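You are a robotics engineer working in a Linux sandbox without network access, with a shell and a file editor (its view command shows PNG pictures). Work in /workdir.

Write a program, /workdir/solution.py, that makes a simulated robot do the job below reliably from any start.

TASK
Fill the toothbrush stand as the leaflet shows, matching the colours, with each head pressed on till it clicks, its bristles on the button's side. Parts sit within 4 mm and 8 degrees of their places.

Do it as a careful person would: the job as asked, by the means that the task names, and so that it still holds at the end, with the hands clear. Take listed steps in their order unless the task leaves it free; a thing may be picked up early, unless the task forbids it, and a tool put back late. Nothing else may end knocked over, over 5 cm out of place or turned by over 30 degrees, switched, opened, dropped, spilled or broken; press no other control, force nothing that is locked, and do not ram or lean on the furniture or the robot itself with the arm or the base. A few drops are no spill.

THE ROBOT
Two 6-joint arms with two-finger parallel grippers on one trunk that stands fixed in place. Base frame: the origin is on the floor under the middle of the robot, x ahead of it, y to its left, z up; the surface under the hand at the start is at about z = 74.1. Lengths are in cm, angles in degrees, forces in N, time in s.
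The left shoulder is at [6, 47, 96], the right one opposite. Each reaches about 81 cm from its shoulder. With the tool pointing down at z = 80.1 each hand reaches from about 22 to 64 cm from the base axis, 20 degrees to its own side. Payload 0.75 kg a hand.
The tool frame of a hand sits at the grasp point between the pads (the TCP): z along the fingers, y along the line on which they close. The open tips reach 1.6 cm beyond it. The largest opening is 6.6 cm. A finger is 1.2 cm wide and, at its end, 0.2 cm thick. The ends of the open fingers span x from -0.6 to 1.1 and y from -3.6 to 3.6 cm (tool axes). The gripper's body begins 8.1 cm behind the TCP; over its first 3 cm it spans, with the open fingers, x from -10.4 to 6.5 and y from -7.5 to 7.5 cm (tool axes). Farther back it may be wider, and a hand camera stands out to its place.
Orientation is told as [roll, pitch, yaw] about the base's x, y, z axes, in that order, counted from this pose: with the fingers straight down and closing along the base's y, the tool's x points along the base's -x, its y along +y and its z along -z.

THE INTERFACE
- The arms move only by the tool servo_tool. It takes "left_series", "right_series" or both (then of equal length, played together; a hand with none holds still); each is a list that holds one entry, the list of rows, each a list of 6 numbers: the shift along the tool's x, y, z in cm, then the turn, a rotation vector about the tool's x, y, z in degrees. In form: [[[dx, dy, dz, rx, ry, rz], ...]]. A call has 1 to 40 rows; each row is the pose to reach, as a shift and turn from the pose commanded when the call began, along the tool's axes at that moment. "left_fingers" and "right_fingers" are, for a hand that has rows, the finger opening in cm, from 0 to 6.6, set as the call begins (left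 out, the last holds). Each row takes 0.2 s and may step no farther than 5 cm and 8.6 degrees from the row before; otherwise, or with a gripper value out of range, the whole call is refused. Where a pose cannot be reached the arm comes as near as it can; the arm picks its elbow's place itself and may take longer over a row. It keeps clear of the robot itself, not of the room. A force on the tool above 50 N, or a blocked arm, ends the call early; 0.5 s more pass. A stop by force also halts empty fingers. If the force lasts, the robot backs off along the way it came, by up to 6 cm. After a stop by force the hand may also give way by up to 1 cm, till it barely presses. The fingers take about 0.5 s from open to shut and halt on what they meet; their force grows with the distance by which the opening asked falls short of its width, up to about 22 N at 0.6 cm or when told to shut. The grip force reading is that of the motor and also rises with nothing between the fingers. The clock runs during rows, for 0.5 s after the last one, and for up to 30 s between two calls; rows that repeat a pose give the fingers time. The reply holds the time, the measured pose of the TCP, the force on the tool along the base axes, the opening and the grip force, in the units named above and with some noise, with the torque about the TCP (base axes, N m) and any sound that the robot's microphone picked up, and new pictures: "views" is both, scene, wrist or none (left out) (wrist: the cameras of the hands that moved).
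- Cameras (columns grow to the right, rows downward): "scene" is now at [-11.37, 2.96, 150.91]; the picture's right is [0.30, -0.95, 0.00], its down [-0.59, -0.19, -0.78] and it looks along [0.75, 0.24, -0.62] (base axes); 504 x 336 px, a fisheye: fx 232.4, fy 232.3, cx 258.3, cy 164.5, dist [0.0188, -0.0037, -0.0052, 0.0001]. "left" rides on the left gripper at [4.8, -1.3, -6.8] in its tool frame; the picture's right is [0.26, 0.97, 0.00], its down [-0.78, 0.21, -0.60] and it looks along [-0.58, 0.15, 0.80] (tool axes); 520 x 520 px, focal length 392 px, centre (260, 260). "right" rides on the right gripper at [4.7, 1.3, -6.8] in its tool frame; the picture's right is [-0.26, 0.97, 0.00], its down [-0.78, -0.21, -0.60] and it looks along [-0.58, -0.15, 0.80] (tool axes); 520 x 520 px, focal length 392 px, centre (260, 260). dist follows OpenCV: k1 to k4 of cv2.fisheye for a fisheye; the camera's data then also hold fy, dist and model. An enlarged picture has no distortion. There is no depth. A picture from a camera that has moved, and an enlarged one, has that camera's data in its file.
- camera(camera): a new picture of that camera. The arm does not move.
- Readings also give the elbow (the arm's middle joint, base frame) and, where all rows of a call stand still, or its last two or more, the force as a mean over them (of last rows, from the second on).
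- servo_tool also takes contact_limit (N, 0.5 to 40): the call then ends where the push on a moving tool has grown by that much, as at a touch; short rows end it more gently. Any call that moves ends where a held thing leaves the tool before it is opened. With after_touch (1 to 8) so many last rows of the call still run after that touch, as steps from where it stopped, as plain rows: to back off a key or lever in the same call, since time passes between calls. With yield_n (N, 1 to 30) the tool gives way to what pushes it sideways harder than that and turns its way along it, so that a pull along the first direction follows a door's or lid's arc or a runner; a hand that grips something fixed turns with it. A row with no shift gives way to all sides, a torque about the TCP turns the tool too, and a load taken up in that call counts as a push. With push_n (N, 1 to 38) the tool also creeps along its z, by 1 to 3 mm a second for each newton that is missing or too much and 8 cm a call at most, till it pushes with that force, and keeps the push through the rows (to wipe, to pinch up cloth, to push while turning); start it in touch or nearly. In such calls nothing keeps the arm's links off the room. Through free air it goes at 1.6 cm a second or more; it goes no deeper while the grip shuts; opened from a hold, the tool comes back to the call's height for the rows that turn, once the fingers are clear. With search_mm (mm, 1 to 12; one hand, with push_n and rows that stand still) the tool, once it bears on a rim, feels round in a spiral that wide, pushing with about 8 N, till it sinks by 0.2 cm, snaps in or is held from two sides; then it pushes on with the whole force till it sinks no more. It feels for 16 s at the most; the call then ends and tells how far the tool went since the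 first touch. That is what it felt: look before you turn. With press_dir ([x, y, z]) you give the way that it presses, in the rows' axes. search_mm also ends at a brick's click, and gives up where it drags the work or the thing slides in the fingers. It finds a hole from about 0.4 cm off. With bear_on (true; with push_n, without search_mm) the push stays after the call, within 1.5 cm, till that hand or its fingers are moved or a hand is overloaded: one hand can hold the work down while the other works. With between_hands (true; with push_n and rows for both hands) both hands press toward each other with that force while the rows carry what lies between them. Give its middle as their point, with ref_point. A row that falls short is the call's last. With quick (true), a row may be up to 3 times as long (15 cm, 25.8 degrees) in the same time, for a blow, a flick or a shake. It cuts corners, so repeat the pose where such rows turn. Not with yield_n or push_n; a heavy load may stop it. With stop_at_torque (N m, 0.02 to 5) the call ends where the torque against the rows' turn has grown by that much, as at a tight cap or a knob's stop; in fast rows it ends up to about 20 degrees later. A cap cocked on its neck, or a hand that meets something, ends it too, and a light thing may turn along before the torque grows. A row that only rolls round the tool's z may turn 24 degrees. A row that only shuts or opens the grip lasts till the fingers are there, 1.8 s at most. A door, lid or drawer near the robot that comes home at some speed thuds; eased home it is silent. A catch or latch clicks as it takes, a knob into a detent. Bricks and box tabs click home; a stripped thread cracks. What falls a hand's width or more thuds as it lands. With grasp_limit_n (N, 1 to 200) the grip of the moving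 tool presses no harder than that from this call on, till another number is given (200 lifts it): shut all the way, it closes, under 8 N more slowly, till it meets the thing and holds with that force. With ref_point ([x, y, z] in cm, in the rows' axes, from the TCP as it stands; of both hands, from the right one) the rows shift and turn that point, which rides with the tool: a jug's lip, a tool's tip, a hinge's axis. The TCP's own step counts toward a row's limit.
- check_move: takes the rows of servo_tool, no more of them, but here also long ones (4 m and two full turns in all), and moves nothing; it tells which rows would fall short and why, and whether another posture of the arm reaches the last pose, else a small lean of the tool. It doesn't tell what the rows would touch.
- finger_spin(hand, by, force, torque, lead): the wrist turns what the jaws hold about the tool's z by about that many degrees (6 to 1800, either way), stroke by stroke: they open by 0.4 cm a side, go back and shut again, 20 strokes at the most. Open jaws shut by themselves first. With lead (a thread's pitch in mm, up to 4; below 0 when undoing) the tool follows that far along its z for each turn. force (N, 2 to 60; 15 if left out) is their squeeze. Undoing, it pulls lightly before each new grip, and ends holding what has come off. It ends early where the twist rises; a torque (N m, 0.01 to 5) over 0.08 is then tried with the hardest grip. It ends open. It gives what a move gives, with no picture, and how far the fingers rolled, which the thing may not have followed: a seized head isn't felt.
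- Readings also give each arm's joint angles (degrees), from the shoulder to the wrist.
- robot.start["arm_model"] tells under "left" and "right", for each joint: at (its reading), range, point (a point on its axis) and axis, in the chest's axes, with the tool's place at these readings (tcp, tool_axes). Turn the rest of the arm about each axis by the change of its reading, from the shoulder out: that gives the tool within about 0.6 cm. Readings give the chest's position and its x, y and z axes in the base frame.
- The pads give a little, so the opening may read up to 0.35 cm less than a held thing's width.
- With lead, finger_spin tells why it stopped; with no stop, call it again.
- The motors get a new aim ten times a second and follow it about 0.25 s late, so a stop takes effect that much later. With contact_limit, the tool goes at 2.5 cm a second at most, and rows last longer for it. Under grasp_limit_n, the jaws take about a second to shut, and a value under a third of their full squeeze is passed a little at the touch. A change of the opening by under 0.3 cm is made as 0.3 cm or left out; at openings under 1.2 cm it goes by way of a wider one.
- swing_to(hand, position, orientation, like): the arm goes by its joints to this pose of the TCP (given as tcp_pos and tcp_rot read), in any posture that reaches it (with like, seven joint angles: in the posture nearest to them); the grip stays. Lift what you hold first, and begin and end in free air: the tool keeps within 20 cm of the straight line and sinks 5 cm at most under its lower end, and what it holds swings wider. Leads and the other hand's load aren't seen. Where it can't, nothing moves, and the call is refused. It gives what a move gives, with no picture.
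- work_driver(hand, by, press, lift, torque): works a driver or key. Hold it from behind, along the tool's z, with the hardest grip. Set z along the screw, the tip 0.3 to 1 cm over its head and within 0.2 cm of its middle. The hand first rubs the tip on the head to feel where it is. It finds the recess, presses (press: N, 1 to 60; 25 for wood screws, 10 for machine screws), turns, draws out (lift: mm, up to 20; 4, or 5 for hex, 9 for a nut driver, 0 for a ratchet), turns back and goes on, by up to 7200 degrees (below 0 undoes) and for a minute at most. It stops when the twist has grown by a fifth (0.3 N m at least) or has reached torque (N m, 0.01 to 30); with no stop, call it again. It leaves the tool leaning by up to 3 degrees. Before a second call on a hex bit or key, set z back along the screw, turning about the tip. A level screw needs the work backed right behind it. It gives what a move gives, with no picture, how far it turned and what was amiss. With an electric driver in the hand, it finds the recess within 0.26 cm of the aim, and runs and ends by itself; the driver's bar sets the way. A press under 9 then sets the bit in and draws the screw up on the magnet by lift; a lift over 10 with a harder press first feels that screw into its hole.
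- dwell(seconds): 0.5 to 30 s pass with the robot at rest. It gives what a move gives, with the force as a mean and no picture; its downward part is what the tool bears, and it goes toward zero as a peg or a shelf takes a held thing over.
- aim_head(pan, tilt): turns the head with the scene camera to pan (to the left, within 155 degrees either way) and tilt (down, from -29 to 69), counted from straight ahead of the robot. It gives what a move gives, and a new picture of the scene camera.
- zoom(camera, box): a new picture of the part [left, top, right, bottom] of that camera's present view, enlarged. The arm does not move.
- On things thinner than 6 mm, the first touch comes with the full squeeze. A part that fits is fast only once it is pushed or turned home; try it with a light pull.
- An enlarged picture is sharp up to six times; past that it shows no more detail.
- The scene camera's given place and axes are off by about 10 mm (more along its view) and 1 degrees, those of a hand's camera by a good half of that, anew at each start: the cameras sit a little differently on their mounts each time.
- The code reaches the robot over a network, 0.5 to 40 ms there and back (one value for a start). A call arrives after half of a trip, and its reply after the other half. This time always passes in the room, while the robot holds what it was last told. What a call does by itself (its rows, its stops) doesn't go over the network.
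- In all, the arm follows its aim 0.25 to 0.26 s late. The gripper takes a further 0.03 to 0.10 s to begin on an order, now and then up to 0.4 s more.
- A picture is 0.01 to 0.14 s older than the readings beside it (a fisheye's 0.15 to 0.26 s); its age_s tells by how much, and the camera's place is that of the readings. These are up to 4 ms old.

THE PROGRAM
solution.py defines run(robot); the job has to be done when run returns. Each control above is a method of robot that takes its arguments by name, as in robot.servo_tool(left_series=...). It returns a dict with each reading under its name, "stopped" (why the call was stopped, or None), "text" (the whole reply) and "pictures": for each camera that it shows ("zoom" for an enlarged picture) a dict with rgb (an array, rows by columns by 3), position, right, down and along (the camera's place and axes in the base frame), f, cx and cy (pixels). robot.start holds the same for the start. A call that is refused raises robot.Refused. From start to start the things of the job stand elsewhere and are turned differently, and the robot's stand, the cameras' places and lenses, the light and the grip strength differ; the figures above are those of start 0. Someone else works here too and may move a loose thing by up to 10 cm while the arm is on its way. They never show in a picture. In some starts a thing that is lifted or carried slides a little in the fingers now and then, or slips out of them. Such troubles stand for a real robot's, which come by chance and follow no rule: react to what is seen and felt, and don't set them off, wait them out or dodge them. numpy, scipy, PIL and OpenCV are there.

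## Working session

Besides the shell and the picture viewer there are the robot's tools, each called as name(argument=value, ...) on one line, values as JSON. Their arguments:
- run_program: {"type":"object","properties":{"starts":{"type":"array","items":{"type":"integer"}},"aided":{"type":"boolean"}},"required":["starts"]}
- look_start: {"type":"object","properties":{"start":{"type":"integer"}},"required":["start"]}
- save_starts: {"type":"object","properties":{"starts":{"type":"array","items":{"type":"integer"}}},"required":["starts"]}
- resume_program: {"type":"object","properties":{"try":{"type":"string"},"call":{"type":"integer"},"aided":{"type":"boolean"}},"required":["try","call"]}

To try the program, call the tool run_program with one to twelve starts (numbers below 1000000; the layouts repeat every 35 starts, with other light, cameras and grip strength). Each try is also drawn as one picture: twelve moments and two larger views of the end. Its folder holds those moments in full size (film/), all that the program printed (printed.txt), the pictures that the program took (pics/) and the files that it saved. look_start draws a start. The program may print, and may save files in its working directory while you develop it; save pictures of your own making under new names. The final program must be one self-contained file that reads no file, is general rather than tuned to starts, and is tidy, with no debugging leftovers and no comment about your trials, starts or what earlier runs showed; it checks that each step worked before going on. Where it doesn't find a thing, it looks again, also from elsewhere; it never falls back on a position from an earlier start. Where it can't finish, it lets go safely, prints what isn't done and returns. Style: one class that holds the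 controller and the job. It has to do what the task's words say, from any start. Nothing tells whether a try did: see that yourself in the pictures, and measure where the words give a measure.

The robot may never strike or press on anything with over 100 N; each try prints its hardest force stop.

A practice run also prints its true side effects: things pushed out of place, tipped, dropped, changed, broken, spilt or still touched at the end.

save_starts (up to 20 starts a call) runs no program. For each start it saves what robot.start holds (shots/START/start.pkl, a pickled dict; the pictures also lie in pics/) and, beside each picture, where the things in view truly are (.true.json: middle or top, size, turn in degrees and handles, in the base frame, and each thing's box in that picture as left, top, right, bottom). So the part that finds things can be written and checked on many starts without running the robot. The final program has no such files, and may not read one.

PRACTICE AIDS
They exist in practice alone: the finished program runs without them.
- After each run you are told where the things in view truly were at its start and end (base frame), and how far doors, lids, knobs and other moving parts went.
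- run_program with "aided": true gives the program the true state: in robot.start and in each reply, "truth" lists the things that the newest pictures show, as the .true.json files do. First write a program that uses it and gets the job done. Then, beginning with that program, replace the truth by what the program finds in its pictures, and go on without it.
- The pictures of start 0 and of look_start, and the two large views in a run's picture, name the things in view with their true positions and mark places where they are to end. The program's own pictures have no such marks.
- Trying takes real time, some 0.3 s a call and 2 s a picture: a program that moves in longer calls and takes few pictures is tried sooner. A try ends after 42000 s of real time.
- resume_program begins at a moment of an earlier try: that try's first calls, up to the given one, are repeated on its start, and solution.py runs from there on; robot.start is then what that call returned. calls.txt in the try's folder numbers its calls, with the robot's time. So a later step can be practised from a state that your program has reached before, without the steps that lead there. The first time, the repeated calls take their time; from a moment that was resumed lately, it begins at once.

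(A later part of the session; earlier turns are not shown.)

```bash
cd /workdir; cat src/g_plan.py src/h_handle.py src/i_job.py
```

```text
    # ------------------------------------------------------------------------ planning

    def seated(self, hole, kind=None):
        """The parts, of that kind if one is given, that sit in or over a hole."""
        return [p for p in self.parts if p.done and p.hole == hole and kind in (None, p.kind)]

    def seat(self, kind, hole):
        """Where a kind of part belongs at a hole, and how far it has to be let down to get there."""
        if kind in SEATS:
            height, top = self.size * np.array(SEATS[kind])
            return Record(pose=self.seated(hole, 'handle')[0].pose @ shift(0, 0, height), depth=top - height, hole=hole)
        pose = self.stand @ shift(self.size * np.r_[HOLES[hole, :2], -HOLE_DEPTH])
        return Record(pose=pose, depth=self.size * HOLE_DEPTH, hole=hole)

    def free_spots(self, part):
        """Places on the mat where a part can be stood for a while; one that lies may also be laid there, or turned."""
        border, others = part.shape.radius / self.size + 1, self.screens + self.pegs + self.part_solids([part])
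        cells = grid(*(np.arange(low + border, high - border) for low, high in self.mat.T), [-STAND_HEIGHT])
        room = gap(others, self.on_stand(cells) + [[0.5 * UP], [2 * UP]], 9).min(0)
        inside = self.size * np.abs(cells[:, None, :2] - self.mat).min((1, 2))

        def spread_out(room, count):
            while room.max() > 1.3 and count:
                cell, count = cells[room.argmax()], count - 1
                room[norm(cells - cell, axis=1) < 5.5] = 0
                yield self.stand @ shift(self.size * cell)

        poses = list(spread_out(room - part.shape.radius, 24))
        if not self.stands(part):
            lying = lowered(part.shape, turn(Z, HEADINGS[::3]) @ turn(Y, 90) @ shift(0, 0, -part.shape.height / 2))
            lying = [pose for spot in spread_out(np.minimum(room, inside + 1) - part.shape.radius, 4) for pose in spot @ lying]
            lying += list(shift(self.middle(part)) @ turn(Z, HEADINGS[3::3]) @ shift(-self.middle(part)) @ part.pose)
            poses += [pose for pose in lying if gap(others, apply(pose, part.shape.faces.at), 2).min() > 1.2
                      and abs(gap(self.ground, apply(pose, part.shape.corners), 1).min()) < 0.3]
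        return [Record(pose=pose, depth=0.0, hole=None, left=0.0) for pose in poses]

    def stands(self, part):
        return angle_between(part.pose[:3, 2], UP) < 50

    def middle(self, part):
        return apply(part.pose, UP * part.shape.height / 2)

    def opening_for(self, part):
        return min(self.size * GRIPS[part.kind][0], WIDEST)

    def grips(self, part):
        """Poses of the tool against a part, by style, tilt and heading, and what speaks against each."""
        styles = np.array(GRIPS[part.kind][2])
        tilts = np.arange(0, 80, 7.5) if self.stands(part) else np.r_[-120:-44:15, 45:130:7.5]
        rank, tilt, heading = np.meshgrid(np.arange(len(styles)), tilts + 2.9 * part.failures % 7.5, HEADINGS, indexing='ij')
        tips, pad_x, pad_z = np.moveaxis(styles[rank], -1, 0)
        poses = turn(Z, heading) @ turn(Y, 180 - tilt) @ shift(-pad_x, 0, -pad_z)
        poses = shift(0, 0, self.size * tips - apply(poses, grid(TIP_SPAN, [0], [FINGERTIP]))[..., Z].min(-1)) @ poses
        body = hand_balls(0)[FINGER_BALLS:]
        room = (gap(part.shape.solids, apply(poses, body[:, :3]), body[:, 3] + 1) - body[:, 3]).min(-1)
        front_to_back = np.abs(np.sin(np.radians(heading))) > 0.75
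        on_button = (part.kind == 'handle') & front_to_back & ((rank == 1) | (np.abs(tilt) < 30))
        drawback = 0.3 * rank + ((np.abs(tilt) - 35) / 50) ** 2 + (tilt < 0) + 0.5 * (part.kind == 'tube') * front_to_back
        return poses, np.where((room < 0.3) | on_button, np.inf, drawback)

    def way_out(self, part, grip):
        """How far the tool has to back off from a grip for its fingers to be clear of the part."""
        tip, way = apply(grip, FINGERTIP * UP), -grip[..., :3, 2]
        by_top = (part.shape.height + 0.6 - tip[..., Z]) / np.maximum(way[..., Z], 0.01)
        by_side = (part.shape.radius + 0.6 + norm(tip[..., :2], axis=-1)) / np.maximum(norm(way[..., :2], axis=-1), 0.01)
        return np.minimum(by_top, by_side) + 1.5

    def effort(self, arm, part, place, grips, least_room=0.25):
        """How awkward it is to take or leave a part at a place with each grip; infinite where it can't be done."""
        tools = (place.pose @ grips).reshape(-1, 4, 4)
        back = self.way_out(part, grips).ravel()
        path = [tools @ shift(0, 0, -share * back) for share in (0, 0.5, 1)]
        path += [shift(share * (place.depth + LIFT) * UP) @ tools for share in (0.5, 1)]
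        joints = self.joints_for(arm, np.stack(path, 1))
        slack, effort = joint_room(joints).min(1), np.full(len(tools), np.inf)
        joints, reached = joints[slack > 0], slack > 0
        if reached.any():
            balls, beneath = hand_balls(self.opening_for(part)), [p for p in self.seated(place.hole) if p is not part]
            firm = self.ground + self.pegs + self.screens[:1] + [s for p in beneath for s in placed(p.shape.solids, p.pose)]
            loose = TRUNK + self.screens[1:] + self.arm_solids(self.other(arm)) + self.part_solids([part, *beneath])
            room = np.min([self.clearance(arm, joints, balls, loose, 2.0),
                           self.clearance(arm, joints, balls[FINGER_BALLS:], firm, 2.0),
                           8 * self.clearance(arm, joints, balls[:FINGER_BALLS], firm, 0.25)], (0, 2))
            cramp = 1.5 * ramp(slack[reached], 16, 0) ** 2 + 0.5 * ((joints[:, 0, [3, 5]] / 100) ** 2).sum(1)
            effort[reached] = np.where(room > least_room, cramp + 4 * ramp(room, 1.8, 0.25) ** 3, np.inf)
        return effort.reshape(grips.shape[:-2])

    def place_of(self, part):
        return Record(pose=part.pose, depth=part.place.depth, hole=part.place.hole)

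    def pick_costs(self, part):
        """What it costs to take a part from where it is, by arm and grip."""
        grips, drawback = self.grips(part)
        return np.array([drawback + self.effort(arm, part, self.place_of(part), grips) for arm in self.arms])

    def plan(self, part, seat=None, away_from=None):
        """The first move on the easiest way of a part to its seat, or else to a spot away from some points.

        Gives the arm, its grip, the cost of the whole way and the places where the part may be set
        down, each with the cost that is left from there for each heading of the part.
        """
        grips, drawback = self.grips(part)
        places = self.free_spots(part)
        for place in places:
            aside = away_from is not None and norm(away_from - place.pose[:3, 3], axis=1).min() > 14
            place.left = np.full(len(HEADINGS), 0.0 if aside else np.inf)
        if seat:
            seat.left = np.where(HEADINGS % KEYED.get(part.kind, 15) == 0, 0, np.inf)
            places.append(seat)
        if not places:
            return Record(cost=np.inf)
        efforts = np.array([[self.effort(arm, part, place, grips) for arm in self.arms] for place in places])
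        efforts = np.stack([np.roll(efforts, -n, -1) for n in range(len(HEADINGS))], 1).reshape(len(places), len(HEADINGS), -1)
        drawback, left = np.tile(drawback.ravel(), 2), np.array([place.left for place in places])
        on_mat = np.array([place.hole is None for place in places])
        for _ in range(4):
            in_hand = (efforts + left[..., None]).min((0, 1))
            left[on_mat] = np.minimum(left, REGRIP + (efforts + drawback + in_hand).min(2))[on_mat]
        for place, costs in zip(places, left):
            place.left = costs
        total = in_hand + self.pick_costs(part).ravel()
        arm, *index = np.unravel_index(total.argmin(), (2, *grips.shape[:3]))
        return Record(cost=total.min(), part=part, arm=self.arms[arm], grip=grips[tuple(index)], places=places)

    def destination(self, arm, places):
        """The best of the places for the part as it now lies in the fingers, turned to its best heading."""
        grips = turn(Z, HEADINGS) @ inv(arm.hold)
        costs = np.array([place.left + self.effort(arm, arm.load, place, grips) for place in places])
        if not np.isfinite(costs.min()):
            raise RuntimeError(f'no place within reach for the {arm.load.name}')
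        n, heading = np.unravel_index(costs.argmin(), costs.shape)
        place, heading = places[n], HEADINGS[heading]
        return Record(pose=place.pose @ turn(Z, heading), heading=heading, depth=place.depth, hole=place.hole)

    # ------------------------------------------------------------------------ taking and setting down

    def close_ups(self, part, below=1.0):
        """Enlarged pictures of a part and of what is below it, from every camera that has it in view."""
        sides = (part.shape.radius + 1.5) * np.array([-1, 1])
        points = apply(part.pose, grid(sides, sides, (-below, part.shape.height + 1)))
        boxes = [(arm, self.zoom_box(arm, points)) for arm in (None, *self.arms)]
        return [self.photo(arm, box) for arm, box in boxes if box is not None]

    def measure(self, part, views, state='loose', pivot=None, rivals=()):
        """Fits a part's pose near where it is taken to be, or near a rival pose that fits clearly better.

        Tells whether the views show it there.
        """
        near, wide = PLAY[state]

        def sought_from(pose):
            return self.fit(part, self.fit(part, pose, views, wide, pivot).pose, views, near, pivot)

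        best = self.fit(part, part.pose, views, near, pivot)
        if len(rivals) and best.edges < 0.55:
            rival = max(map(sought_from, rivals), key=lambda fit: fit.quality)
            best = rival if rival.quality > best.quality + 0.04 else best
        for _ in range(3):
            fit = sought_from(best.pose)
            if fit.quality < best.quality + 0.03:
                break
            best = fit
        if best.found:
            part.pose = best.pose
        return best.found

    def confirm(self, part):
        """Takes a close look at a loose part."""
        views = self.close_ups(part)
        if not self.measure(part, views):
            part.pose = None
            raise RuntimeError(f'the {part.name} is not where it was')
        if self.tell_ends(part, views) or self.tell_front(part, views):
            raise RuntimeError(f'the {part.name} is turned another way')

    def holds(self, arm):
        least, most = self.size * np.array(GRIPS[arm.load.kind][1])
        return least < self.width(arm) < most

    def squashed(self, arm, height):
        """The shape of a soft part that the fingers, at that height on it, have squeezed down to their opening."""
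        part, across = arm.load, inv(arm.hold)[:, Y]
        girth = part.shape.faces.at[np.abs(part.shape.faces.at[:, Z] - np.clip(height, 0, part.shape.height)) < 0.5]
        give = max(1 - self.width(arm) / np.ptp(girth @ across[:3]), 0)
        return make_shape(part.kind, part.tint, self.size, np.eye(4) - give * np.outer(across, across))

    def inspect(self, arm, place=None):
        """Measures how the part lies in the fingers, and where the handle stands that it is to go on."""
        part, shape = arm.load, arm.load.shape
        if not self.holds(arm):
            raise RuntimeError(f'the {part.name} is not in the fingers')
        onto = self.seated(place.hole, 'handle') if place and part.kind in SEATS else []
        hold, pivot = between_pads(arm.hold)
        part.pose = self.tool(arm) @ hold
        views = self.close_ups(part, place.depth + 15 if onto else 1 + min(shape.height / 3, 3))
        along, about = SLIDES[SLIDES[:, 0] < shape.height - pivot[Z, 3] + 0.7].T
        part.shape = self.squashed(arm, pivot[Z, 3]) if part.kind == 'tube' else shape
        found = self.measure(part, views, 'held', pivot, part.pose @ pivot @ turn(Y, about) @ inv(pivot) @ shift(0, 0, -along))
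        part.shape = shape
        if not found:
            raise RuntimeError(f'the {part.name} is not to be made out in the fingers')
        arm.hold = inv(self.tool(arm)) @ part.pose
        for handle in onto:
            before = inv(handle.pose)
            if not self.measure(handle, views, 'seated', np.eye(4)):
                raise RuntimeError(f'the {handle.name} is not to be made out in the stand')
            for rider in self.seated(place.hole):
                if rider is not handle:
                    rider.pose = handle.pose @ before @ rider.pose
            place.pose = self.seat(part.kind, place.hole).pose @ turn(Z, place.heading)

    def pick(self, arm, part, grip):
        back = self.way_out(part, grip)
        self.travel(arm, self.joints_for(arm, part.pose @ grip @ shift(0, 0, -back)), self.opening_for(part))
        for short in (1.0, 0.0):
            self.confirm(part)
            if not np.isfinite(self.effort(arm, part, self.place_of(part), grip, least_room=-0.7)):
                raise RuntimeError(f'the {part.name} needs another grip')
            arm.way_back = part.pose @ grip @ shift(0, 0, -back)
            self.creep(arm, part.pose @ grip @ shift(0, 0, -short))
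        self.shut_fingers(arm, SQUEEZE.get(part.kind, 200))
        arm.load, arm.hold = part, inv(self.tool(arm)) @ part.pose
        if not self.holds(arm):
            raise RuntimeError(f'the fingers missed the {part.name}')
        self.lift(arm)
        self.inspect(arm)

    def lift(self, arm):
        """Draws the gripped part straight up.  Where it jams, it is eased back and drawn anew."""
        part, start = arm.load, self.tool(arm)
        for _ in range(4):
            self.glide(arm, shift(2 * UP) @ start, pace=0.5)
            if self.tool(arm)[Z, 3] - start[Z, 3] > 1:
                break
            self.glide(arm, start)
        else:
            self.release(arm)
            raise RuntimeError(f'the {part.name} does not come loose')
        arm.way_back = None
        self.glide(arm, shift((part.place.depth + LIFT) * UP) @ start, pace=0.6)
        part.place = LOOSE

    def foot(self, arm):
        return (self.tool(arm) @ arm.hold)[:3, 3]

    def above(self, place, part, height):
        """A part's pose on its way down to a place.  A cover gives the bristles room as it passes them."""
        aside = 0.3 * ramp(height, 0.5 * place.depth, 0.85 * place.depth) if part.kind == 'cover' and place.depth else 0
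        return shift(height * UP) @ place.pose @ shift(apply(turn(Z, -place.heading), (-aside, 0, 0)))

    def hover(self, arm, place):
        """Brings the held part just over its place.  The joints stick, so each try comes from above anew."""
        goal = self.above(place, arm.load, place.depth + HOVER)
        aim = shift(0.25 * UP) @ goal @ inv(arm.hold)
        sideways = 0.4 * unit(np.cross(UP, goal[:3, 3] - arm.base[:3, 3]))
        for attempt in range(7 if place.depth else 2):
            self.glide(arm, shift((LIFT - HOVER) * UP + sideways) @ aim, aim, pace=0.6)
            miss = goal[:3, 3] - self.foot(arm)
            arrived = norm(miss[:2]) < (0.05 + 0.01 * attempt if place.depth else 0.5) and abs(miss[Z]) < 0.3
            held_up = self.tool(arm)[Z, 3] > aim[Z, 3] + 0.8
            if arrived or held_up:
                return
            aim = shift(miss * (1 if attempt < 2 else 0.7)) @ aim

    def line_up(self, arm, place):
        """Corrects the held part's pose till the pictures show it right over its place."""
        part = arm.load
        for _ in range(3 if place.depth else 1):
            self.inspect(arm, place)
            miss = inv(self.above(place, part, place.depth + HOVER)) @ part.pose
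            if norm(miss[:2, 3]) < 0.11 and abs(miss[Z, 3]) < 0.5 and self.askew(part, miss) < 2:
                return
            if not np.isfinite(self.effort(arm, part, place, inv(arm.hold), least_room=-0.7)):
                raise RuntimeError(f'the {part.name} has slid in the fingers')
            arm.way_back = self.above(place, part, place.depth + LIFT) @ inv(arm.hold)
            self.hover(arm, place)

    def lower(self, arm, place):
        """Lets the held part down step by step, keeping it over its place.  Tells whether it got there."""
        level = place.pose[Z, 3] + self.aim(arm)[Z, 3] - self.foot(arm)[Z]
        for height in np.linspace(place.depth + HOVER, -0.15, int(place.depth / 1.1) + 3)[1:]:
            miss = (self.above(place, arm.load, height)[:3, 3] - self.foot(arm)).clip(-0.3, 0.3)
            self.glide(arm, shift(*0.7 * miss[:2], level + height - self.aim(arm)[Z, 3]) @ self.aim(arm), pace=0.4)
            if self.foot(arm)[Z] - place.pose[Z, 3] > height + 0.9:
                return False
        return True

    def press(self, arm, place, free):
        """Presses a head straight down till it clicks, sticks or has missed the shaft, and eases off.

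        free is the aim at which the hand, bearing on nothing, would hold the head in its seat.
        """
        straight = place.pose @ inv(arm.hold)
        with suppress(RuntimeError):
            for _ in range(30):
                tool = self.tool(arm)
                height = tool[Z, 3] - straight[Z, 3]
                strain = free[Z, 3] + height - self.aim(arm)[Z, 3]
                on_the_tip = height > place.depth - 0.25 and strain > 1.2
                if self.clicked or on_the_tip or height < -0.6 or self.readings[f'{arm.name}_force'][Z] > 40:
                    break
                bent = self.joints_for(arm, shift(height * UP) @ straight) - self.joints_for(arm, tool)
                self.glide(arm, shift((-0.4 if strain > 0.5 else -0.7) * UP) @ self.true(arm, arm.target + 0.6 * bent), pace=0.5)
        self.glide(arm, shift((self.tool(arm)[Z, 3] - straight[Z, 3] - 0.6) * UP) @ free, pace=0.5)

    def press_on(self, arm, place):
        """Presses the held head onto its shaft, again if it doesn't click.  Tells whether it is on the shaft."""
        self.clicked, free = False, shift(place.pose[:3, 3] - self.foot(arm)) @ self.aim(arm)
        for _ in range(3):
            self.press(arm, place, free)
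            if self.clicked:
                return True
            with suppress(RuntimeError):
                self.inspect(arm, place)
            off = self.foot(arm) - place.pose[:3, 3]
            if norm(off[:2]) > 0.4 or off[Z] > place.depth - 0.4:
                return False
        self.faults.append(f"the head on the {self.seated(place.hole, 'handle')[0].name} was not heard to click")
        return True

    def release(self, arm):
        """Opens the fingers and draws them back from the part."""
        part = arm.load
        part.pose, arm.load = self.tool(arm) @ arm.hold, None
        arm.way_back = shift(0.3 * UP) @ self.tool(arm) @ shift(0, 0, -self.way_out(part, inv(arm.hold)))
        self.open_fingers(arm, self.opening_for(part))
        self.draw_back(arm)

    def draw_back(self, arm):
        way_back, arm.way_back = arm.way_back, None
        if way_back is not None:
            self.glide(arm, way_back, pace=0.7)

    def put(self, arm, place, by_sight=True):
        part = arm.load
        fast = part.kind == 'head' and place.hole is not None
        self.travel(arm, self.joints_for(arm, self.above(place, part, place.depth + LIFT) @ inv(arm.hold)))
        for _ in range(4):
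            (self.line_up if by_sight else self.hover)(arm, place)
            if (self.press_on if fast else self.lower)(arm, place):
                break
            self.draw_back(arm)
        else:
            raise RuntimeError(f'the {part.name} does not go into its place')
        part.place = place
        if fast:
            part.hole, part.done = place.hole, True
        self.release(arm)
        self.check_place(part, place)

    def askew(self, part, off):
        """By how much a part is turned against its place, so far as that matters for its kind."""
        return norm(untwist(off)[3:]) if part.kind in KEYED else angle_between(off[:3, 2], UP)

    def check_place(self, part, place):
        """Looks whether a part that was let go sits as it should."""
        part.pose = place.pose
        views = self.close_ups(part)
        found = self.measure(part, views)
        if self.tell_front(part, views):
            found = self.measure(part, views)
        off = inv(place.pose) @ part.pose
        right = found and norm(off[:3, 3]) < 0.35 and self.askew(part, off) < 6.5
        if part.done:
            if not right:
                self.faults.append(f"the head on the {self.seated(place.hole, 'handle')[0].name} may sit askew")
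        elif right and place.hole is not None:
            part.hole, part.done = place.hole, True
        elif not found or place.hole is not None:
            part.pose = part.pose if found else None
            raise RuntimeError(f'the {part.name} does not sit right')

    # ------------------------------------------------------------------------ the job

    def get_ready(self):
        """Calibrates, and finds the furniture and the parts."""
        views = self.calibrate(self.find_stand())
        self.find_furniture(views[0], views[1:])
        self.list_parts(views)
        views += [self.photo(arm) for arm in self.arms]
        self.search(views + self.survey(views, self.table_spots(), 3))
        self.pegs = [s for part in self.parts if part.kind == 'head' and part.pose is not None for s in placed(PEG, part.pose)]
        self.unknown = []

    def table_spots(self):
        return grid(np.arange(20, 76, 4), np.arange(-48, 49, 4), [self.stand[Z, 3] + 1])

    def search(self, views):
        """Looks for the parts whose place isn't known, in these views and then from elsewhere."""
        self.detect_missing(views)
        for _ in range(2):
            if any(part.pose is None for part in self.parts):
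                views = views + self.survey(views, self.table_spots(), 2)
                self.detect_missing(views)

    def review(self):
        """Checks that the loose parts are still where they were, and finds those that aren't."""
        views = [self.panorama()] + [self.photo(arm) for arm in self.arms]
        for part in self.parts:
            if part.pose is not None and not part.done:
                fit = self.fit(part, part.pose, views, (.1, .1, .1, 1, 1, 2))
                if fit.seen > 0.6 and fit.match < 0.19:
                    part.pose = None
        if any(part.pose is None for part in self.parts):
            self.search(views + self.survey(views, self.table_spots(), 2))

    def open_seats(self, kinds):
        """The kinds and holes of a step that are still to be filled; inner holes come first."""
        holes = {'floss': [5], 'timer': [6], 'mug': [7], 'tube': [4]}
        return [(kind, hole) for kind in kinds for hole in holes.get(kind, (1, 2, 0, 3)) if not self.seated(hole, kind)]

    def candidates(self, kinds):
        """The parts of a step that have been found and not given up, each with every open seat that it may take."""
        return [(part, self.seat(kind, hole)) for kind, hole in self.open_seats(kinds) for part in self.parts
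                if part.kind == kind and part.hole in (None, hole) and part.pose is not None and not part.done and part.failures < 8]

    def next_move(self, kinds):
        """The easiest move toward filling one of a step's seats, or None."""
        best = Record(cost=np.inf)
        for part, seat in self.candidates(kinds):
            if best.cost > 1.5:
                best = min(best, self.plan(part, seat), key=lambda move: move.cost)
        return best if np.isfinite(best.cost) else None

    def cost_without(self, others, part, seat):
        """What a part's way to its seat would cost if those other parts were gone."""
        poses = [other.pose for other in others]
        for other in others:
            other.pose = None
        cost = self.plan(part, seat).cost
        for other, pose in zip(others, poses):
            other.pose = pose
        return cost

    def make_way(self, kinds):
        """A move that sets aside the loose part which most hinders a step, or None if that wouldn't help."""
        for part, seat in self.candidates(kinds):
            points = np.array([self.middle(part), seat.pose[:3, 3]])
            loose = [p for p in self.parts if p is not part and p.pose is not None and not p.done]
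            near = [(p, distance) for p in loose if (distance := norm(points - self.middle(p), axis=1).min()) < 20]
            if np.isfinite(self.cost_without([p for p, _ in near], part, seat)):
                for other, _ in sorted(near, key=lambda entry: min(self.cost_without(entry[:1], part, seat), 20) + entry[1] / 10):
                    move = self.plan(other, away_from=np.vstack([points, self.middle(other)]))
                    if np.isfinite(move.cost):
                        part.failures += 1
                        return move
        return None

    def carry(self, move):
        """Makes one move; whatever comes of it, the hand ends empty and parked."""
        arm, part = move.arm, move.part
        try:
            self.pick(arm, part, move.grip)
            self.put(arm, self.destination(arm, move.places))
            self.park(arm)
        except RuntimeError as trouble:
            print(f'Trying again: {trouble}.')
            part.failures += 1
            self.recover(arm)
        self.review()

    def recover(self, arm):
        """Draws the hand back after a mishap, stands on the mat what it still holds, and parks it."""
        for attempt in range(5):
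            try:
                if arm.load and not self.holds(arm):
                    part, arm.load = arm.load, None
                    part.pose = None
                    self.open_fingers(arm, self.opening_for(part))
                self.draw_back(arm)
                self.rise(arm)
                if arm.load:
                    self.put(arm, self.destination(arm, self.free_spots(arm.load)), by_sight=attempt == 0)
                return self.park(arm)
            except RuntimeError as trouble:
                print(f'Trying again: {trouble}.')
        raise RuntimeError(f'the {arm.name} hand does not get clear')

    def fill(self):
        """Goes through the leaflet's steps in their order."""
        for kinds in STEPS:
            looks = moves = 0
            while self.open_seats(kinds):
                move = self.next_move(kinds) or (self.make_way(kinds) if looks else None)
                if move and moves < 24:
                    moves += 1
                    self.carry(move)
                elif not move and looks < 3:
                    looks += 1
                    self.search_anew(kinds)
                else:
                    raise RuntimeError('no way is left to go on')

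    def search_anew(self, kinds):
        """Forgets the places of the loose parts of these kinds and looks for them from all sides."""
        views = [self.panorama()]
        views += self.survey(views, self.table_spots(), 4)
        for part in self.parts:
            if part.kind in kinds and not part.done:
                part.pose = None
        self.search(views)

    def let_go(self, arm):
        """Lets what a hand holds straight down till it touches, and opens the fingers."""
        height = apply(self.tool(arm) @ arm.hold, arm.load.shape.corners)[:, Z].min() - self.table_top
        with suppress(RuntimeError):
            self.drive(arm, self.joints_for(arm, shift(0, 0, -np.linspace(0, height, 40)) @ self.aim(arm)), contact_limit=10)
        with suppress(RuntimeError):
            self.release(arm)
            self.park(arm)

    def work(self):
        try:
            self.get_ready()
            self.fill()
        except RuntimeError as trouble:
            self.faults.append(str(trouble))
            for arm in self.arms:
                if arm.load:
                    self.let_go(arm)
        self.faults += [f'the {part.name} is not in its place' for part in self.parts if not part.done]
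        print(f"Not done: {'; '.join(self.faults)}." if self.faults else 'The stand is filled.')


def run(robot):
    StandFiller(robot).work()
```

```bash
cd /workdir; cat src/b_shapes.py src/f_find.py
```

```text
# ---------------------------------------------------------------------------- the things

# x, y and radius of the stand's holes: the front row, then the back row, each from the left.
HOLES = np.array([[-2.95, 9.6, 1.54], [-2.95, 3.2, 1.54], [-2.95, -3.2, 1.54], [-2.95, -9.6, 1.54],
                  [2.95, 9.6, 1.69], [2.95, 3.2, 1.93], [2.95, -3.2, 1.53], [2.95, -9.6, 2.53]])
STAND_X, STAND_Y, STAND_HEIGHT, HOLE_DEPTH, MAT_THICKNESS = (-6.0, 6.5), (-13.25, 13.25), 2.7, 2.18, 0.8
TABLE_HEIGHT, MAT_COLOUR = 74.1, np.array([0.97, 0.988, 1.042])


def hole_rims(grow=0.0):
    """32 points round each hole of a stand of unit size."""
    circle = turn(Z, np.arange(32) * 360 / 32)[:, :3, 0]
    return (HOLES[:, None] * (1, 1, 0) + (HOLES[:, None, 2:] + grow) * circle).reshape(-1, 3)


# Each kind of part at unit size, as turned bodies.  A body lists, from its foot up, a height, a
# radius (or half-widths along x and y) and the colour up to the next entry.
SIDEWAYS = turn(Y, -90)
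BODIES = {
    'tube': [(np.eye(4), [(0, 0, 'red'), (0, 1.5, 'red'), (0.15, 1.59, 'red'), (2.4, 1.59, 'red'), (2.4, 1.49, 'white'),
                          (4.5, (1.46, 1.58), 'white'), (8.5, (1.06, 1.86), 'white'), (10.5, (0.68, 2.04), 'white'),
                          (11.8, (0.26, 2.16), 'white'), (12.8, (0.08, 2.21), 'white'), (12.8, 0, None)])],
    'floss': [(np.eye(4), [(0, 0, 'teal'), (0, 1.79, 'teal'), (0.05, 1.83, 'teal'), (3.5, 1.83, 'white'),
                           (4.53, 1.83, 'white'), (4.77, 1.52, 'white'), (4.77, 0, None)])],
    'timer': [(np.eye(4), [(0, 0, 'purple'), (0, 1.34, 'purple'), (0.08, 1.42, 'purple'), (1.1, 1.42, 'purple'),
                           (1.1, 1.28, 'glass'), (6.9, 1.28, 'purple'), (6.9, 1.42, 'purple'), (7.92, 1.42, 'purple'),
                           (8.0, 1.34, 'purple'), (8.0, 0, None)])],
    'mug': [(np.eye(4), [(0, 0, 'orange'), (0, 2.33, 'orange'), (0.15, 2.39, 'orange'), (2.2, 2.39, 'orange'),
                         (7.5, 2.76, 'orange'), (7.5, 2.55, 'orange'), (0.4, 2.2, 'orange'), (0.4, 0, None)])],
    'handle': [(np.eye(4), [(0, 0, 'tint'), (0, 1.26, 'tint'), (0.2, 1.445, 'tint'), (10.6, 1.445, 'tint'),
                            (10.6, 1.18, 'white'), (11.6, 1.18, 'white'), (12.0, 0.95, 'white'), (12.0, 0.52, 'white'),
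                            (12.8, 0.52, 'white'), (12.96, 0.4, 'white'), (12.96, 0.21, 'metal'), (14.6, 0.21, 'metal'),
                            (14.8, 0.12, 'metal'), (14.8, 0, None)]),
               (shift(0, 0, 8.78) @ SIDEWAYS, [(1.45, 0, 'button'), (1.45, 0.53, 'button'), (1.48, 0.53, 'button'),
                                               (1.48, 0, None)])],
    'ring': [(np.eye(4), [(0.45, 0.56, 'tint'), (0, 0.56, 'tint'), (0, 0.89, 'tint'), (0.89, 0.89, 'tint'),
                          (0.89, 0.56, 'tint'), (0.45, 0.56, None)])],
    'head': [(np.eye(4), [(0, 0, 'white'), (0, 0.75, 'white'), (0.87, 0.75, 'white'), (4.9, 0.37, 'white'),
                          (5.8, 0.39, 'white'), (5.8, 0, None)]),
             (shift(0, 0, 6.22) @ SIDEWAYS, [(-0.325, 0, 'white'), (-0.325, 0.59, 'white'), (0.18, 0.59, 'white'),
                                             (0.18, 0.555, 'bristle'), (0.94, 0.555, 'bristle'), (0.94, 0, None)])],
    'cover': [(np.eye(4), [(0.8, 1.27, 'cuff'), (0, 1.27, 'cuff'), (0, 1.48, 'cuff'), (0.79, 1.48, 'clear'),
                           (0.84, 1.45, 'clear'), (9.4, 1.45, 'clear'), (9.6, 1.3, 'clear'), (9.6, 0, None)])],
}
SPLIT_HEIGHTS = {'handle': (10.6, 12.0, 12.96), 'tube': (2.4,)}

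# The colour by which a kind is looked for, places (x, z) inside that colour, and the radius of its patch.
TELLTALES = {'handle': ('tint', [(0, 1.5), (0, 5), (0, 9)], 1.4), 'mug': ('orange', [(0, 2), (0, 5.5)], 2.4),
             'timer': ('purple', [(0, 0.6), (0, 7.4)], 1.2), 'floss': ('teal', [(0, 1.3)], 1.6),
             'tube': ('red', [(0, 0.8)], 1.4), 'head': ('bristle', [(-0.6, 6.24)], 0.5),
             'cover': ('haze', [(0, 1.2), (0, 3.6), (0, 6), (0, 8.4)], 1.4), 'ring': ('tint', [(0, 0.45)], 0.9)}


def turned_body(pose, sections, size):
    """The mesh of a turned body: its rings of corners, its edges and points of its surface."""
    circle = turn(Z, np.arange(32) * 360 / 32)[:, :3, 0]
    rings = np.array([size * apply(pose, circle * np.r_[np.broadcast_to(r, 2) + 1e-3, 0] + z * UP) for z, r, _ in sections])
    onward, colours = np.roll(rings, -1, 1), [colour for _, _, colour in sections]
    middles = (rings + onward) / 2
    normals = unit(np.cross(onward[:-1] - rings[1:], onward[1:] - rings[:-1]))
    slopes, edges, faces = unit(np.diff(middles, axis=0)), [], []
    for i, band in enumerate(np.diff(rings, axis=0)):
        count = int(norm(band[0]) / 0.3) + 1
        for share in (np.arange(count) + 0.5) / count:
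            edges.append((rings[i] + share * band, band / count, onward[i] - rings[i], np.roll(normals[i], 1, 0), normals[i],
                          [colours[i]] * 32, [colours[i]] * 32))
            area = norm(band, axis=1) / count * norm((onward - rings)[i:i + 2].mean(0), axis=1)
            faces.append((middles[i] + share * (middles[i + 1] - middles[i]), normals[i], area, [colours[i]] * 32))
        if i:
            edges.append((middles[i], onward[i] - rings[i], slopes[i - 1] + slopes[i], normals[i - 1], normals[i],
                          [colours[i - 1]] * 32, [colours[i]] * 32))
    return rings, edges, faces


def make_shape(kind, tint, size, squash=np.eye(4)):
    """What the program knows of a part: its edges and surface to see it, solids and balls to keep it clear."""
    edges, faces, solids, corners = [], [], [], []
    for pose, sections in BODIES[kind]:
        sections = [(z, r, tint if colour == 'tint' else colour) for z, r, colour in sections]
        rings, more_edges, more_faces = turned_body(squash @ pose, sections, size)
        heights = [z for z, _, _ in sections]
        cuts = [heights.index(z) + 1 for z in SPLIT_HEIGHTS.get(kind, ()) if z in heights]
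        solids += [solid(*piece[:, ::2]) for piece in np.split(rings, cuts)]
        edges, faces, corners = edges + more_edges, faces + more_faces, corners + list(rings[:, ::2])
    edges = joined(edges, 'at', 'along', 'across', 'normal', 'next_normal', 'colour', 'next_colour')
    edges.convex = ((edges.next_normal - edges.normal) * edges.across).sum(1) > 0
    crease = edges.convex & (angle_between(edges.normal, edges.next_normal) > 60) & np.isin(edges.colour, ('white', 'bristle'))
    edges.seam = crease | (edges.colour != edges.next_colour)
    faces, corners = joined(faces, 'at', 'normal', 'area', 'colour'), np.vstack(corners)
    height, radii = corners[:, Z].max(), norm(faces.at[:, :2], axis=1)
    balls = [(*apply(turn(Z, angle), [radii[np.abs(faces.at[:, Z] - max(z, 0)) < 1].max() - 0.3, 0, z]), 0.3)
             for z in np.r_[-1.5, np.linspace(0.3, height - 0.3, int(height / 2) + 2)] for angle in range(0, 360, 45)]
    return Record(kind=kind, height=height, radius=radii.max(), edges=edges, faces=faces, corners=corners,
                  solids=solids, balls=np.array(balls))


def lowered(shape, poses):
    """The poses, shifted up or down till the part touches the level z = 0."""
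    return shift(0, 0, -apply(poses, shape.corners)[..., Z].min(-1)) @ poses


def ways_to_rest(shape):
    """The poses in which a part stands or lies on the level z = 0, in all headings."""
    headings = turn(Z, np.arange(0, 360, 15))
    standing = {'head': headings[::2], 'tube': headings[:12:2]}.get(shape.kind, headings[:1])
    lean = {'tube': 97, 'mug': 87, 'head': 92}.get(shape.kind, 90)
    lying = [headings @ turn(Y, lean) @ turn(Z, roll) for roll in ((-60, 60) if shape.kind == 'head' else (0,))]
    poses = np.concatenate([standing, lying[0][:12:2]] if shape.kind == 'ring' else [standing, *lying])
    return lowered(shape, poses)


# The turn after which a kind that isn't round looks the same again.
KEYED = {'tube': 180, 'handle': 360, 'head': 360}
# How each kind is gripped: the opening to come with, the least and greatest width between the pads and, best
# first, the styles of grip: the fingertips' height on the part and the place (x, z) on the pads that meets its axis.
GRIPS = {'tube': (5.0, (1.9, 3.8), [(2.8, 0.1, 0.5), (2.5, 0.4, 0.9)]),
         'floss': (5.0, (3.2, 3.9), [(2.5, 0.4, 0.8), (2.9, 0.4, 0.9)]),
         'timer': (4.2, (2.2, 3.1), [(3.4, 0.1, 0.4), (4.2, 0.4, 0.9), (5.9, 0.2, 0.7)]),
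         'mug': (7.2, (4.4, 5.7), [(4.2, 0.1, 0.3), (5.5, 0.2, 0.7)]),
         'handle': (4.2, (2.4, 3.1), [(5.2, 0.1, 0.4), (8.0, 0.1, 0.4), (5.2, 0.4, 0.9)]),
         'ring': (2.9, (1.3, 2.0), [(0.13, 0.5, 1.5)]),
         'head': (2.8, (0.7, 1.7), [(1.1, 0.1, 0.6), (2.1, 0.2, 0.8), (2.0, 0.5, 1.4)]),
         'cover': (4.3, (2.3, 3.1), [(4.0, 0.1, 0.4), (4.3, 0.4, 0.9), (7.4, 0.3, 0.8), (1.1, 0.3, 0.9)])}
# The squeeze, in N, for kinds that give in a full grip.
SQUEEZE = {'tube': 10, 'ring': 12}
HEADINGS = np.arange(0, 360, 15.0)
# How far over a place a part moves straight up or down, and how far over it it is lined up.
LIFT, HOVER = 3.0, 0.5
# What a plan is charged for setting a part down on the way.
REGRIP = 3.0
LOOSE = Record(depth=0.0, hole=None)
PEG = [solid(grid((-0.3, 0.3), (-0.3, 0.3), (0, 1)))]
# How far a part is likely to be, and how far it may be, from where it is taken to be: along and about three axes.
PLAY = {'loose': ((0.2, 0.2, 0.2, 2.5, 2.5, 5), (0.6, 0.6, 0.6, 10, 10, 10)),
        'held': ((0.2, 0.004, 0.2, 0.5, 2.5, 3), (0.6, 0.012, 0.6, 2, 10, 10)),
        'seated': ((0.07, 0.07, 0.04, 0.3, 0.3, 2), (0.6, 0.6, 0.3, 3, 3, 10))}
# Ways in which a part may have slid in the fingers: how far along its axis, and by what angle about the pads.
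SLIDES = np.vstack([grid((1, 2, 3, 4), [0]), grid((0, 1.5, 3), (-20, 20)), grid([0], (-60, -40, 40, 60))])
STEPS = (('floss', 'timer', 'mug', 'tube'), ('handle',), ('ring',), ('head',), ('cover',))
# For what goes onto a handle: the height of its seat there, and of the top that it has to pass.
SEATS = {'ring': (11.95, 14.8), 'head': (12.98, 14.8), 'cover': (10.6, 19.8)}
# The stretch of table (least and greatest x and y) that is searched, and the width of its cells.
AREA, CELL = np.array([[15.0, -58.0], [83.0, 58.0]]), 0.4

    # ------------------------------------------------------------------------ finding the parts

    def list_parts(self, views):
        """The parts in the leaflet's order; the dots on the stand's front give each brush its colour."""
        tints, votes = ('blue', 'pink', 'green', 'yellow'), np.zeros((4, 4))
        for hole, view in itertools.product(range(4), views):
            dot = self.on_stand(grid([STAND_X[0] - 0.05], HOLES[hole, Y] + np.linspace(-0.6, 0.6, 5), np.linspace(-2, -0.7, 5)))
            pixels = project(view, dot)
            shown = in_frame(view, pixels, 2) & ~hidden(self.screens + view.robot, view.pose[:3, 3], dot, 0)
            votes[hole] += [likeness(sample(view.colours, pixels), tint) @ shown for tint in tints]
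        order = max(itertools.permutations(range(4)), key=lambda order: votes[range(4), order].sum())
        wanted = [(kind, None, 4 + n) for n, kind in enumerate(('tube', 'floss', 'timer', 'mug'))]
        wanted += [(kind, tints[order[hole]], hole) for kind in ('handle', 'ring') for hole in range(4)]
        wanted += [(kind, None, None) for kind in ('head', 'cover') for _ in range(4)]
        self.parts = [Record(kind=kind, tint=tint, hole=hole, name=f'{tint} {kind}' if tint else kind, pose=None, done=False,
                             failures=0, ends_sure=0.0, place=LOOSE, shape=make_shape(kind, tint, self.size))
                      for kind, tint, hole in wanted]

    def fit(self, part, guess, views, spread, pivot=None):
        """Fits a part in those of the views that show it best and from the most different sides."""
        blockers = self.screens + self.part_solids([part])
        if len(views) > 6:
            axis = apply(guess, np.outer(np.linspace(0.1, 1, 5), UP * part.shape.height))
            eyes = np.array([view.pose[:3, 3] for view in views]) - axis[2]
            worth = np.array([view.f * (in_frame(view, project(view, axis), 10)
                                        & ~hidden(blockers + view.robot, view.pose[:3, 3], axis, 0)).mean() ** 2
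                              for view in views]) / norm(eyes, axis=1).clip(25)
            chosen = []
            for _ in range(6):
                best = worth.argmax()
                chosen.append(views[best])
                worth *= ramp(angle_between(eyes, eyes[best]), -15, 35)
                worth[best] = -1
            views = chosen
        fit = fit_part(part.shape, guess, views, blockers, np.array(spread, float), pivot)
        fit.match = fit.edges * fit.colours ** 0.5
        fit.quality = fit.match * ramp(fit.seen, 0, 0.8 if len(views) <= 3 else 3)
        fit.found = fit.match > 0.235 and fit.quality > 0.19
        return fit

    def colour_map(self, colour, views):
        """A function that gives, for a height, how well the views agree on that colour over the table."""
        known, layers, maps = [p for p in self.parts if p.pose is not None], [], {}
        for view in views:
            small = view.colours[::2, ::2]
            lattice = np.stack(np.meshgrid(*(np.arange(5, n, 10) for n in view.rgb.shape[1::-1])), -1)
            floor = at_height(view, lattice.reshape(-1, 2), self.mat_top + 8)
            free = ~hidden(view.robot, view.pose[:3, 3], floor, 0.1).reshape(lattice.shape[:2])
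            free = cv2.resize(free.astype(np.float32), small.shape[1::-1])
            for part in known:
                pixels = project(view, apply(part.pose, part.shape.corners * (1.12, 1.12, 1)))
                if np.abs(pixels).max() < 5000:
                    cv2.fillConvexPoly(free, cv2.convexHull((pixels / 2).round().astype(np.int32)), 0)
            layers.append(np.dstack([likeness(small, colour) * free, free]) * (1 if view.arm else 2))

        def at(height):
            height = round(height / CELL) * CELL
            if height not in maps:
                total, cells = 0, np.array([[CELL, 0, AREA[0, X]], [0, CELL, AREA[0, Y]], [0, 0, height], [0, 0, 1]])
                counts = np.round((AREA[1] - AREA[0]) / CELL).astype(int)
                index = np.dstack([*np.indices(counts), np.ones(counts)])
                for view, layer in zip(views, layers):
                    pixels = project(view, index @ cells[:3].T).astype(np.float32) / 2
                    total = total + cv2.remap(layer, pixels.clip(-9, 9999), None, cv2.INTER_LINEAR)
                maps[height] = total[..., 0] / (total[..., 1] + 1)
            return maps[height]
        return at

    def guesses(self, part, views):
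        """Resting poses of a part that put its telltale colour where the views show that colour, best first."""
        colour, marks, radius = TELLTALES[part.kind]
        level, found = self.colour_map(part.tint if colour == 'tint' else colour, views), []
        marks, soft = self.size * np.insert(np.array(marks, float), Y, 0, axis=1), 0.55 * radius / CELL
        taken = self.screens + self.part_solids([part])
        for rest, floor in itertools.product(ways_to_rest(part.shape), (self.table_top, self.mat_top, self.stand[Z, 3])):
            score = 0
            for x, y, z in apply(rest, marks):
                layer = level(floor + z)
                score = score + cv2.warpAffine(layer, np.c_[np.eye(2), [-y / CELL, -x / CELL]], layer.shape[::-1]) ** 0.5
            score = (score / len(marks)) ** 2
            score = blur(score, soft) - 0.5 * blur(score, 3 * soft)
            for cell in np.argwhere((score > max(0.03, 0.4 * score.max())) & (score == cv2.dilate(score, np.ones((7, 7))))):
                found.append((score[tuple(cell)] * (1.2 if rest[Z, Z] > 0.9 else 1), shift(*(AREA[0] + CELL * cell), floor) @ rest, floor))
        poses = []
        for _, pose, floor in sorted(found, key=lambda entry: -entry[0])[:300]:
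            axis = apply(pose, np.outer((0.2, 0.5, 0.8), UP * part.shape.height))
            borne = floor < self.stand[Z, 3] or gap(self.screens[:1], axis[1:2] * (1, 1, 0) + floor * UP, 1)[0] < 0.5
            if borne and gap(taken, axis, 3).min() > 0.4 * min(part.shape.radius, part.shape.height / 3):
                poses.append(pose)
        return poses

    def detect(self, part, views):
        """The best fit of a part anywhere on the table, or None."""
        poses, best, tried = self.guesses(part, views), None, []
        middle = UP * part.shape.height / 2
        for pose in poses:
            if any(norm(apply(pose, middle) - apply(old, middle)) < 1.3 and norm(untwist(inv(old) @ pose)[3:]) < 35 for old in tried):
                continue
            tried.append(pose)
            lean = 25 if part.kind == 'ring' else 9
            fit = self.fit(part, pose, views, (0.4, 0.4, 0.5, lean, lean, 15))
            if best is None or fit.quality > best.quality:
                best = fit
            if len(tried) >= (4 if best.quality > 0.48 else 14 if best.quality > 0.37 else 30):
                break
        return best if best and best.quality > 0.04 else None

    def detect_missing(self, views):
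        """Looks for every part whose place isn't known."""
        missing = sorted((p for p in self.parts if p.pose is None), key=lambda p: list(TELLTALES).index(p.kind))
        for part in missing:
            fit = self.detect(part, views)
            part.pose = fit.pose if fit else None
        for part in missing:
            if part.pose is not None:
                self.tell_front(part, views, 0)
                fit = self.fit(part, part.pose, views, (0.15, 0.15, 0.15, 3, 3, 5))
                part.pose, part.place, part.ends_sure = fit.pose, LOOSE, 0.0
                self.tell_ends(part, views)
                if not fit.found:
                    part.pose = None

    def tell_front(self, part, views, margin=12):
        """Tries all headings of a part that isn't round.  Tells whether another one fits better by that margin."""
        play = 0.01 if part.kind == 'handle' else 0.15
        fits = [self.fit(part, part.pose @ turn(Z, heading), views, (play, play, play, 10 * play, 10 * play, 8))
                for heading in np.arange(0, KEYED.get(part.kind, 0), 22.5)]
        best = max(fits, key=lambda fit: fit.evidence, default=None)
        if best is None or best.evidence <= fits[0].evidence + margin:
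            return False
        part.pose = best.pose
        return True

    def foot_evidence(self, part, pose, views):
        """What speaks for a cover's cuff, or a timer's reddish sand, being at the foot of this pose."""
        if part.kind == 'cover':
            return self.fit(part, pose, views, (0.3, 0.3, 0.3, 3, 3, 5)).quality
        bulbs, blockers = apply(pose, np.outer((2.1, 5.9), self.size * UP)), self.screens + self.part_solids([part])
        return sum(np.log(sample(blur(view.colours, 2), project(view, bulbs))[0] + 10) @ (1, -0.55, -0.45) for view in views
                   if (in_frame(view, project(view, bulbs), 3) & ~hidden(blockers + view.robot, view.pose[:3, 3], bulbs, 0.2)).all())

    def tell_ends(self, part, views):
        """Weighs up which way round a cover or timer lies.  Tells whether its pose had to be turned over."""
        if part.kind not in ('cover', 'timer') or self.stands(part):
            return False
        turned = part.pose @ shift(part.shape.height * UP) @ turn(X, 180)
        sure = part.ends_sure + self.foot_evidence(part, part.pose, views) - self.foot_evidence(part, turned, views)
        part.pose, part.ends_sure = turned if sure < 0 else part.pose, abs(sure)
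        return sure < 0
```

```bash
cd /workdir; grep -n "Trying again\|Not done" runs/023_start80/printed.txt; grep -n -i "held thing\|does not sit\|EXC\|raise" runs/023_start80/dev.txt | head; cat src/z_dev.py
```

```text
1:Trying again: the left arm stopped early (stopped in row 7 (left hand): the held thing left the tool; the commanded pose is now the measured one).
2:Trying again: the yellow ring does not sit right.
3:Not done: no way is left to go on; the yellow ring is not in its place; the head is not in its place; the head is not in its place; the head is not in its place; the head is not in its place; the cover is not in its place; the cover is not in its place; the cover is not in its place; the cover is not in its place.
170:#476 909s servo_tool ['stopped in row 7 (left hand): the held thing left the tool; the commanded pose is now the measured one']
171:#476 909s TROUBLE RuntimeError: the left arm stopped early (stopped in row 7 (left hand): the held thing left the tool; the commanded pose is now the measured one)
329:#822 1421s TROUBLE RuntimeError: the yellow ring does not sit right


import pickle, time, traceback, os
np.set_printoptions(precision=2, suppress=True, linewidth=200)
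class Dev(StandFiller):
    def __init__(s, robot):
        if robot.start['time_s']>0: robot.start['pictures']={k:dict(right=(1,0,0),down=(0,1,0),along=(0,0,1),position=(0,0,0)) for k in('left','right','scene')}
        super().__init__(robot); s.log = []; s.store = []; s.t0=time.time(); s.out=open('dev.txt','w'); s.tr=[]
        s.rec('start', {}, robot.start)
    def say(s,*a): print('#%d %.0fs'%(len(s.log)-1,s.readings['time_s']),*a,file=s.out,flush=True)
    def rec(s, name, kw, r):
        d = {k: v for k, v in r.items() if k != 'pictures'}
        d['pictures'] = {k: {a: b for a, b in v.items() if a != 'rgb'} for k, v in r.get('pictures', {}).items()}
        s.log.append((name, kw, d, time.time()))
        if name not in ('zoom','camera'): s.tr=[]
        s.tr+=r.get('truth') or []
    def call(s, control, **kw):
        if time.time()-s.t0>6000 or len(s.log)>4500: raise KeyboardInterrupt('CAP')
        r = super().call(control, **kw); s.rec(control, kw, r)
        extra = [t for t in r['text'].split('\n') if not t.startswith(('time_s', 'left_', 'right_', 'chest', 'head ', 'stops so far', 'left joints', 'right joints'))]
        if extra and control not in ('zoom', 'camera','aim_head'): s.say(control, extra)
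        return r
    def photo(s, arm=None, box=None):
        v = super().photo(arm, box); v.n = len(s.log) - 1; return v
    def panorama(s):
        v = super().panorama(); v.file = 'pano%d.jpg' % v.n; cv2.imwrite(v.file, v.rgb[..., ::-1],[1,97,cv2.IMWRITE_JPEG_SAMPLING_FACTOR,cv2.IMWRITE_JPEG_SAMPLING_FACTOR_444]); return v
    def slim(s, v):
        if not hasattr(v,'slim'): v.slim=Record(**{k: (x.name if k == 'arm' and x else x) for k, x in vars(v).items() if k in ('f','centre','pose','told','joints','robot','arm','n','file','sight')})
        return v.slim
    def save(s): pickle.dump(s.log, open('log.pkl', 'wb')); pickle.dump(s.store, open('store.pkl', 'wb'))
    def state(s):
        d={k:v for k,v in vars(s).items() if k not in ('robot','log','store','t0','out','tr','cur','fits','arms','parts','readings')}
        d['arms']=[{k:(next(i for i,p in enumerate(s.parts) if p is v) if k=='load' and v else v) for k,v in vars(a).items()} for a in s.arms]
        d['parts']=[{k:v for k,v in vars(p).items() if k!='shape'} for p in s.parts]; d['readings']={k:v for k,v in s.readings.items() if k not in('pictures','truth')}
        return d
    def keep(s,what,views=(),**more): s.store.append(Record(what=what,n=len(s.log)-1,state=s.state(),views=[s.slim(v) for v in views],truth=list(s.tr),**more))
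    def index(s,part): return next(i for i,p in enumerate(s.parts) if p is part)
    def fmt(s,P): return '%s tilt %.1f yaw %.0f'%(P[:3,3],angle_between(P[:3,2],UP),np.degrees(np.arctan2(P[1,0],P[0,0])))
    def fit(s,*a):
        f=super().fit(*a); s.fits=getattr(s,'fits',[])[-9:]+[f]; return f
    def measure(s,part,views,*a):
        s.keep('measure',views,part=s.index(part),args=a); P=part.pose; s.fits=[]; ok=super().measure(part,views,*a)
        f=next((f for f in s.fits if f.pose is part.pose),None) or max(s.fits,key=lambda f:f.quality); s.store[-1].fit=f if ok else None
        s.say('  measure',part.name,len(views),'d' if ok else 'NONE',untwist(inv(P)@f.pose),'e%.2f c%.2f s%.1f'%(f.edges,f.colours,f.seen))
        return ok
    def tell_ends(s,part,views):
        r=super().tell_ends(part,views)
        if part.ends_sure and not s.stands(part): s.say('  ends',part.name,r,'%.2f'%part.ends_sure)
        return r
    def tell_front(s,part,views,*a):
        P=part.pose; r=super().tell_front(part,views,*a)
        if r and not a: s.say('  FRONT',part.name,untwist(inv(P)@part.pose))
        return r
    def detect_missing(s,views):
        s.keep('detect',views); m=[p for p in s.parts if p.pose is None]; super().detect_missing(views)
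        s.say('detect',len(views),'views:','; '.join('%s %s'%(p.name,'MISSING' if p.pose is None else s.fmt(p.pose) if len(m)<9 else '') for p in m if len(m)<9 or p.pose is None))
    def carry(s,m):
        s.keep('carry'); s.cur=m.part; s.say('CARRY',m.part.name,m.arm.name,'cost %.1f'%m.cost,'grip h%.1f tilt %.0f'%(m.grip[2,3],angle_between(-m.grip[:3,2],UP)),'from',s.fmt(m.part.pose)); super().carry(m)
    def recover(s,arm): s.say('TROUBLE',traceback.format_exc().split('\n')[-2]); super().recover(arm)
    def glide(s,arm,*stops,**kw):
        r=super().glide(arm,*stops,**kw); who=traceback.extract_stack()[-2].name
        if who=='lift': s.say('    lift',s.tool(arm)[:3,3]-s.p0,r[arm.name+'_force'])
        if who in('hover','lower','press'):
            P=s.tool(arm)@arm.hold; s.say('   ',who,P[:3,3]-s.place.pose[:3,3],untwist(inv(s.place.pose)@P)[3:].round(1),r[arm.name+'_force'])
        return r
    def creep(s,arm,goal,*a,**k):
        r=super().creep(arm,goal,*a,**k); s.say('    creep',untwist(inv(goal)@s.tool(arm)),r[arm.name+'_force']); return r
    def shut_fingers(s,arm,f):
        super().shut_fingers(arm,f); s.p0=s.tool(arm)[:3,3]; s.say('  width %.2f'%(s.width(arm)/s.size),f,s.readings[arm.name+'_gripper_force'])
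    def put(s,arm,place,**k): s.place=place; s.keep('put'); s.say(' put',place.hole,s.fmt(place.pose)); super().put(arm,place,**k)
    def check_place(s,part,place):
        try: super().check_place(part,place)
        finally:
            if place.hole is not None: s.say(' SITS',part.name,part.done,None if part.pose is None else untwist(inv(place.pose)@part.pose))

def restore(s,d):
    vars(s).update({k:v for k,v in d.items() if k not in('arms','parts','readings')}); s.readings=dict(d['readings']); shapes={}
    for p in d['parts']:
        if (p['kind'],p['tint']) not in shapes: shapes[p['kind'],p['tint']]=make_shape(p['kind'],p['tint'],s.size)
    s.parts=[Record(**p,shape=shapes[p['kind'],p['tint']]) for p in d['parts']]
    for a,b in zip(s.arms,d['arms']):
        vars(a).update(b); a.load=None if a.load is None else s.parts[a.load]
    return s

def run(robot):
    d = Job(robot)
    try: d.work()
    except BaseException: d.say(traceback.format_exc()); print(traceback.format_exc()[-300:])
    finally: d.keep('end'); d.say('cpu %.0f real %.0f'%(time.process_time(),time.time()-d.t0)); d.save()

class Job(Dev):
    def resume(s,d,what,n):
        r0=dict(s.readings); restore(s,[e for e in pickle.load(open('/workdir/runs/%s/store.pkl'%d,'rb')) if e.what==what and e.n==n][0].state); s.readings.update(r0)
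```

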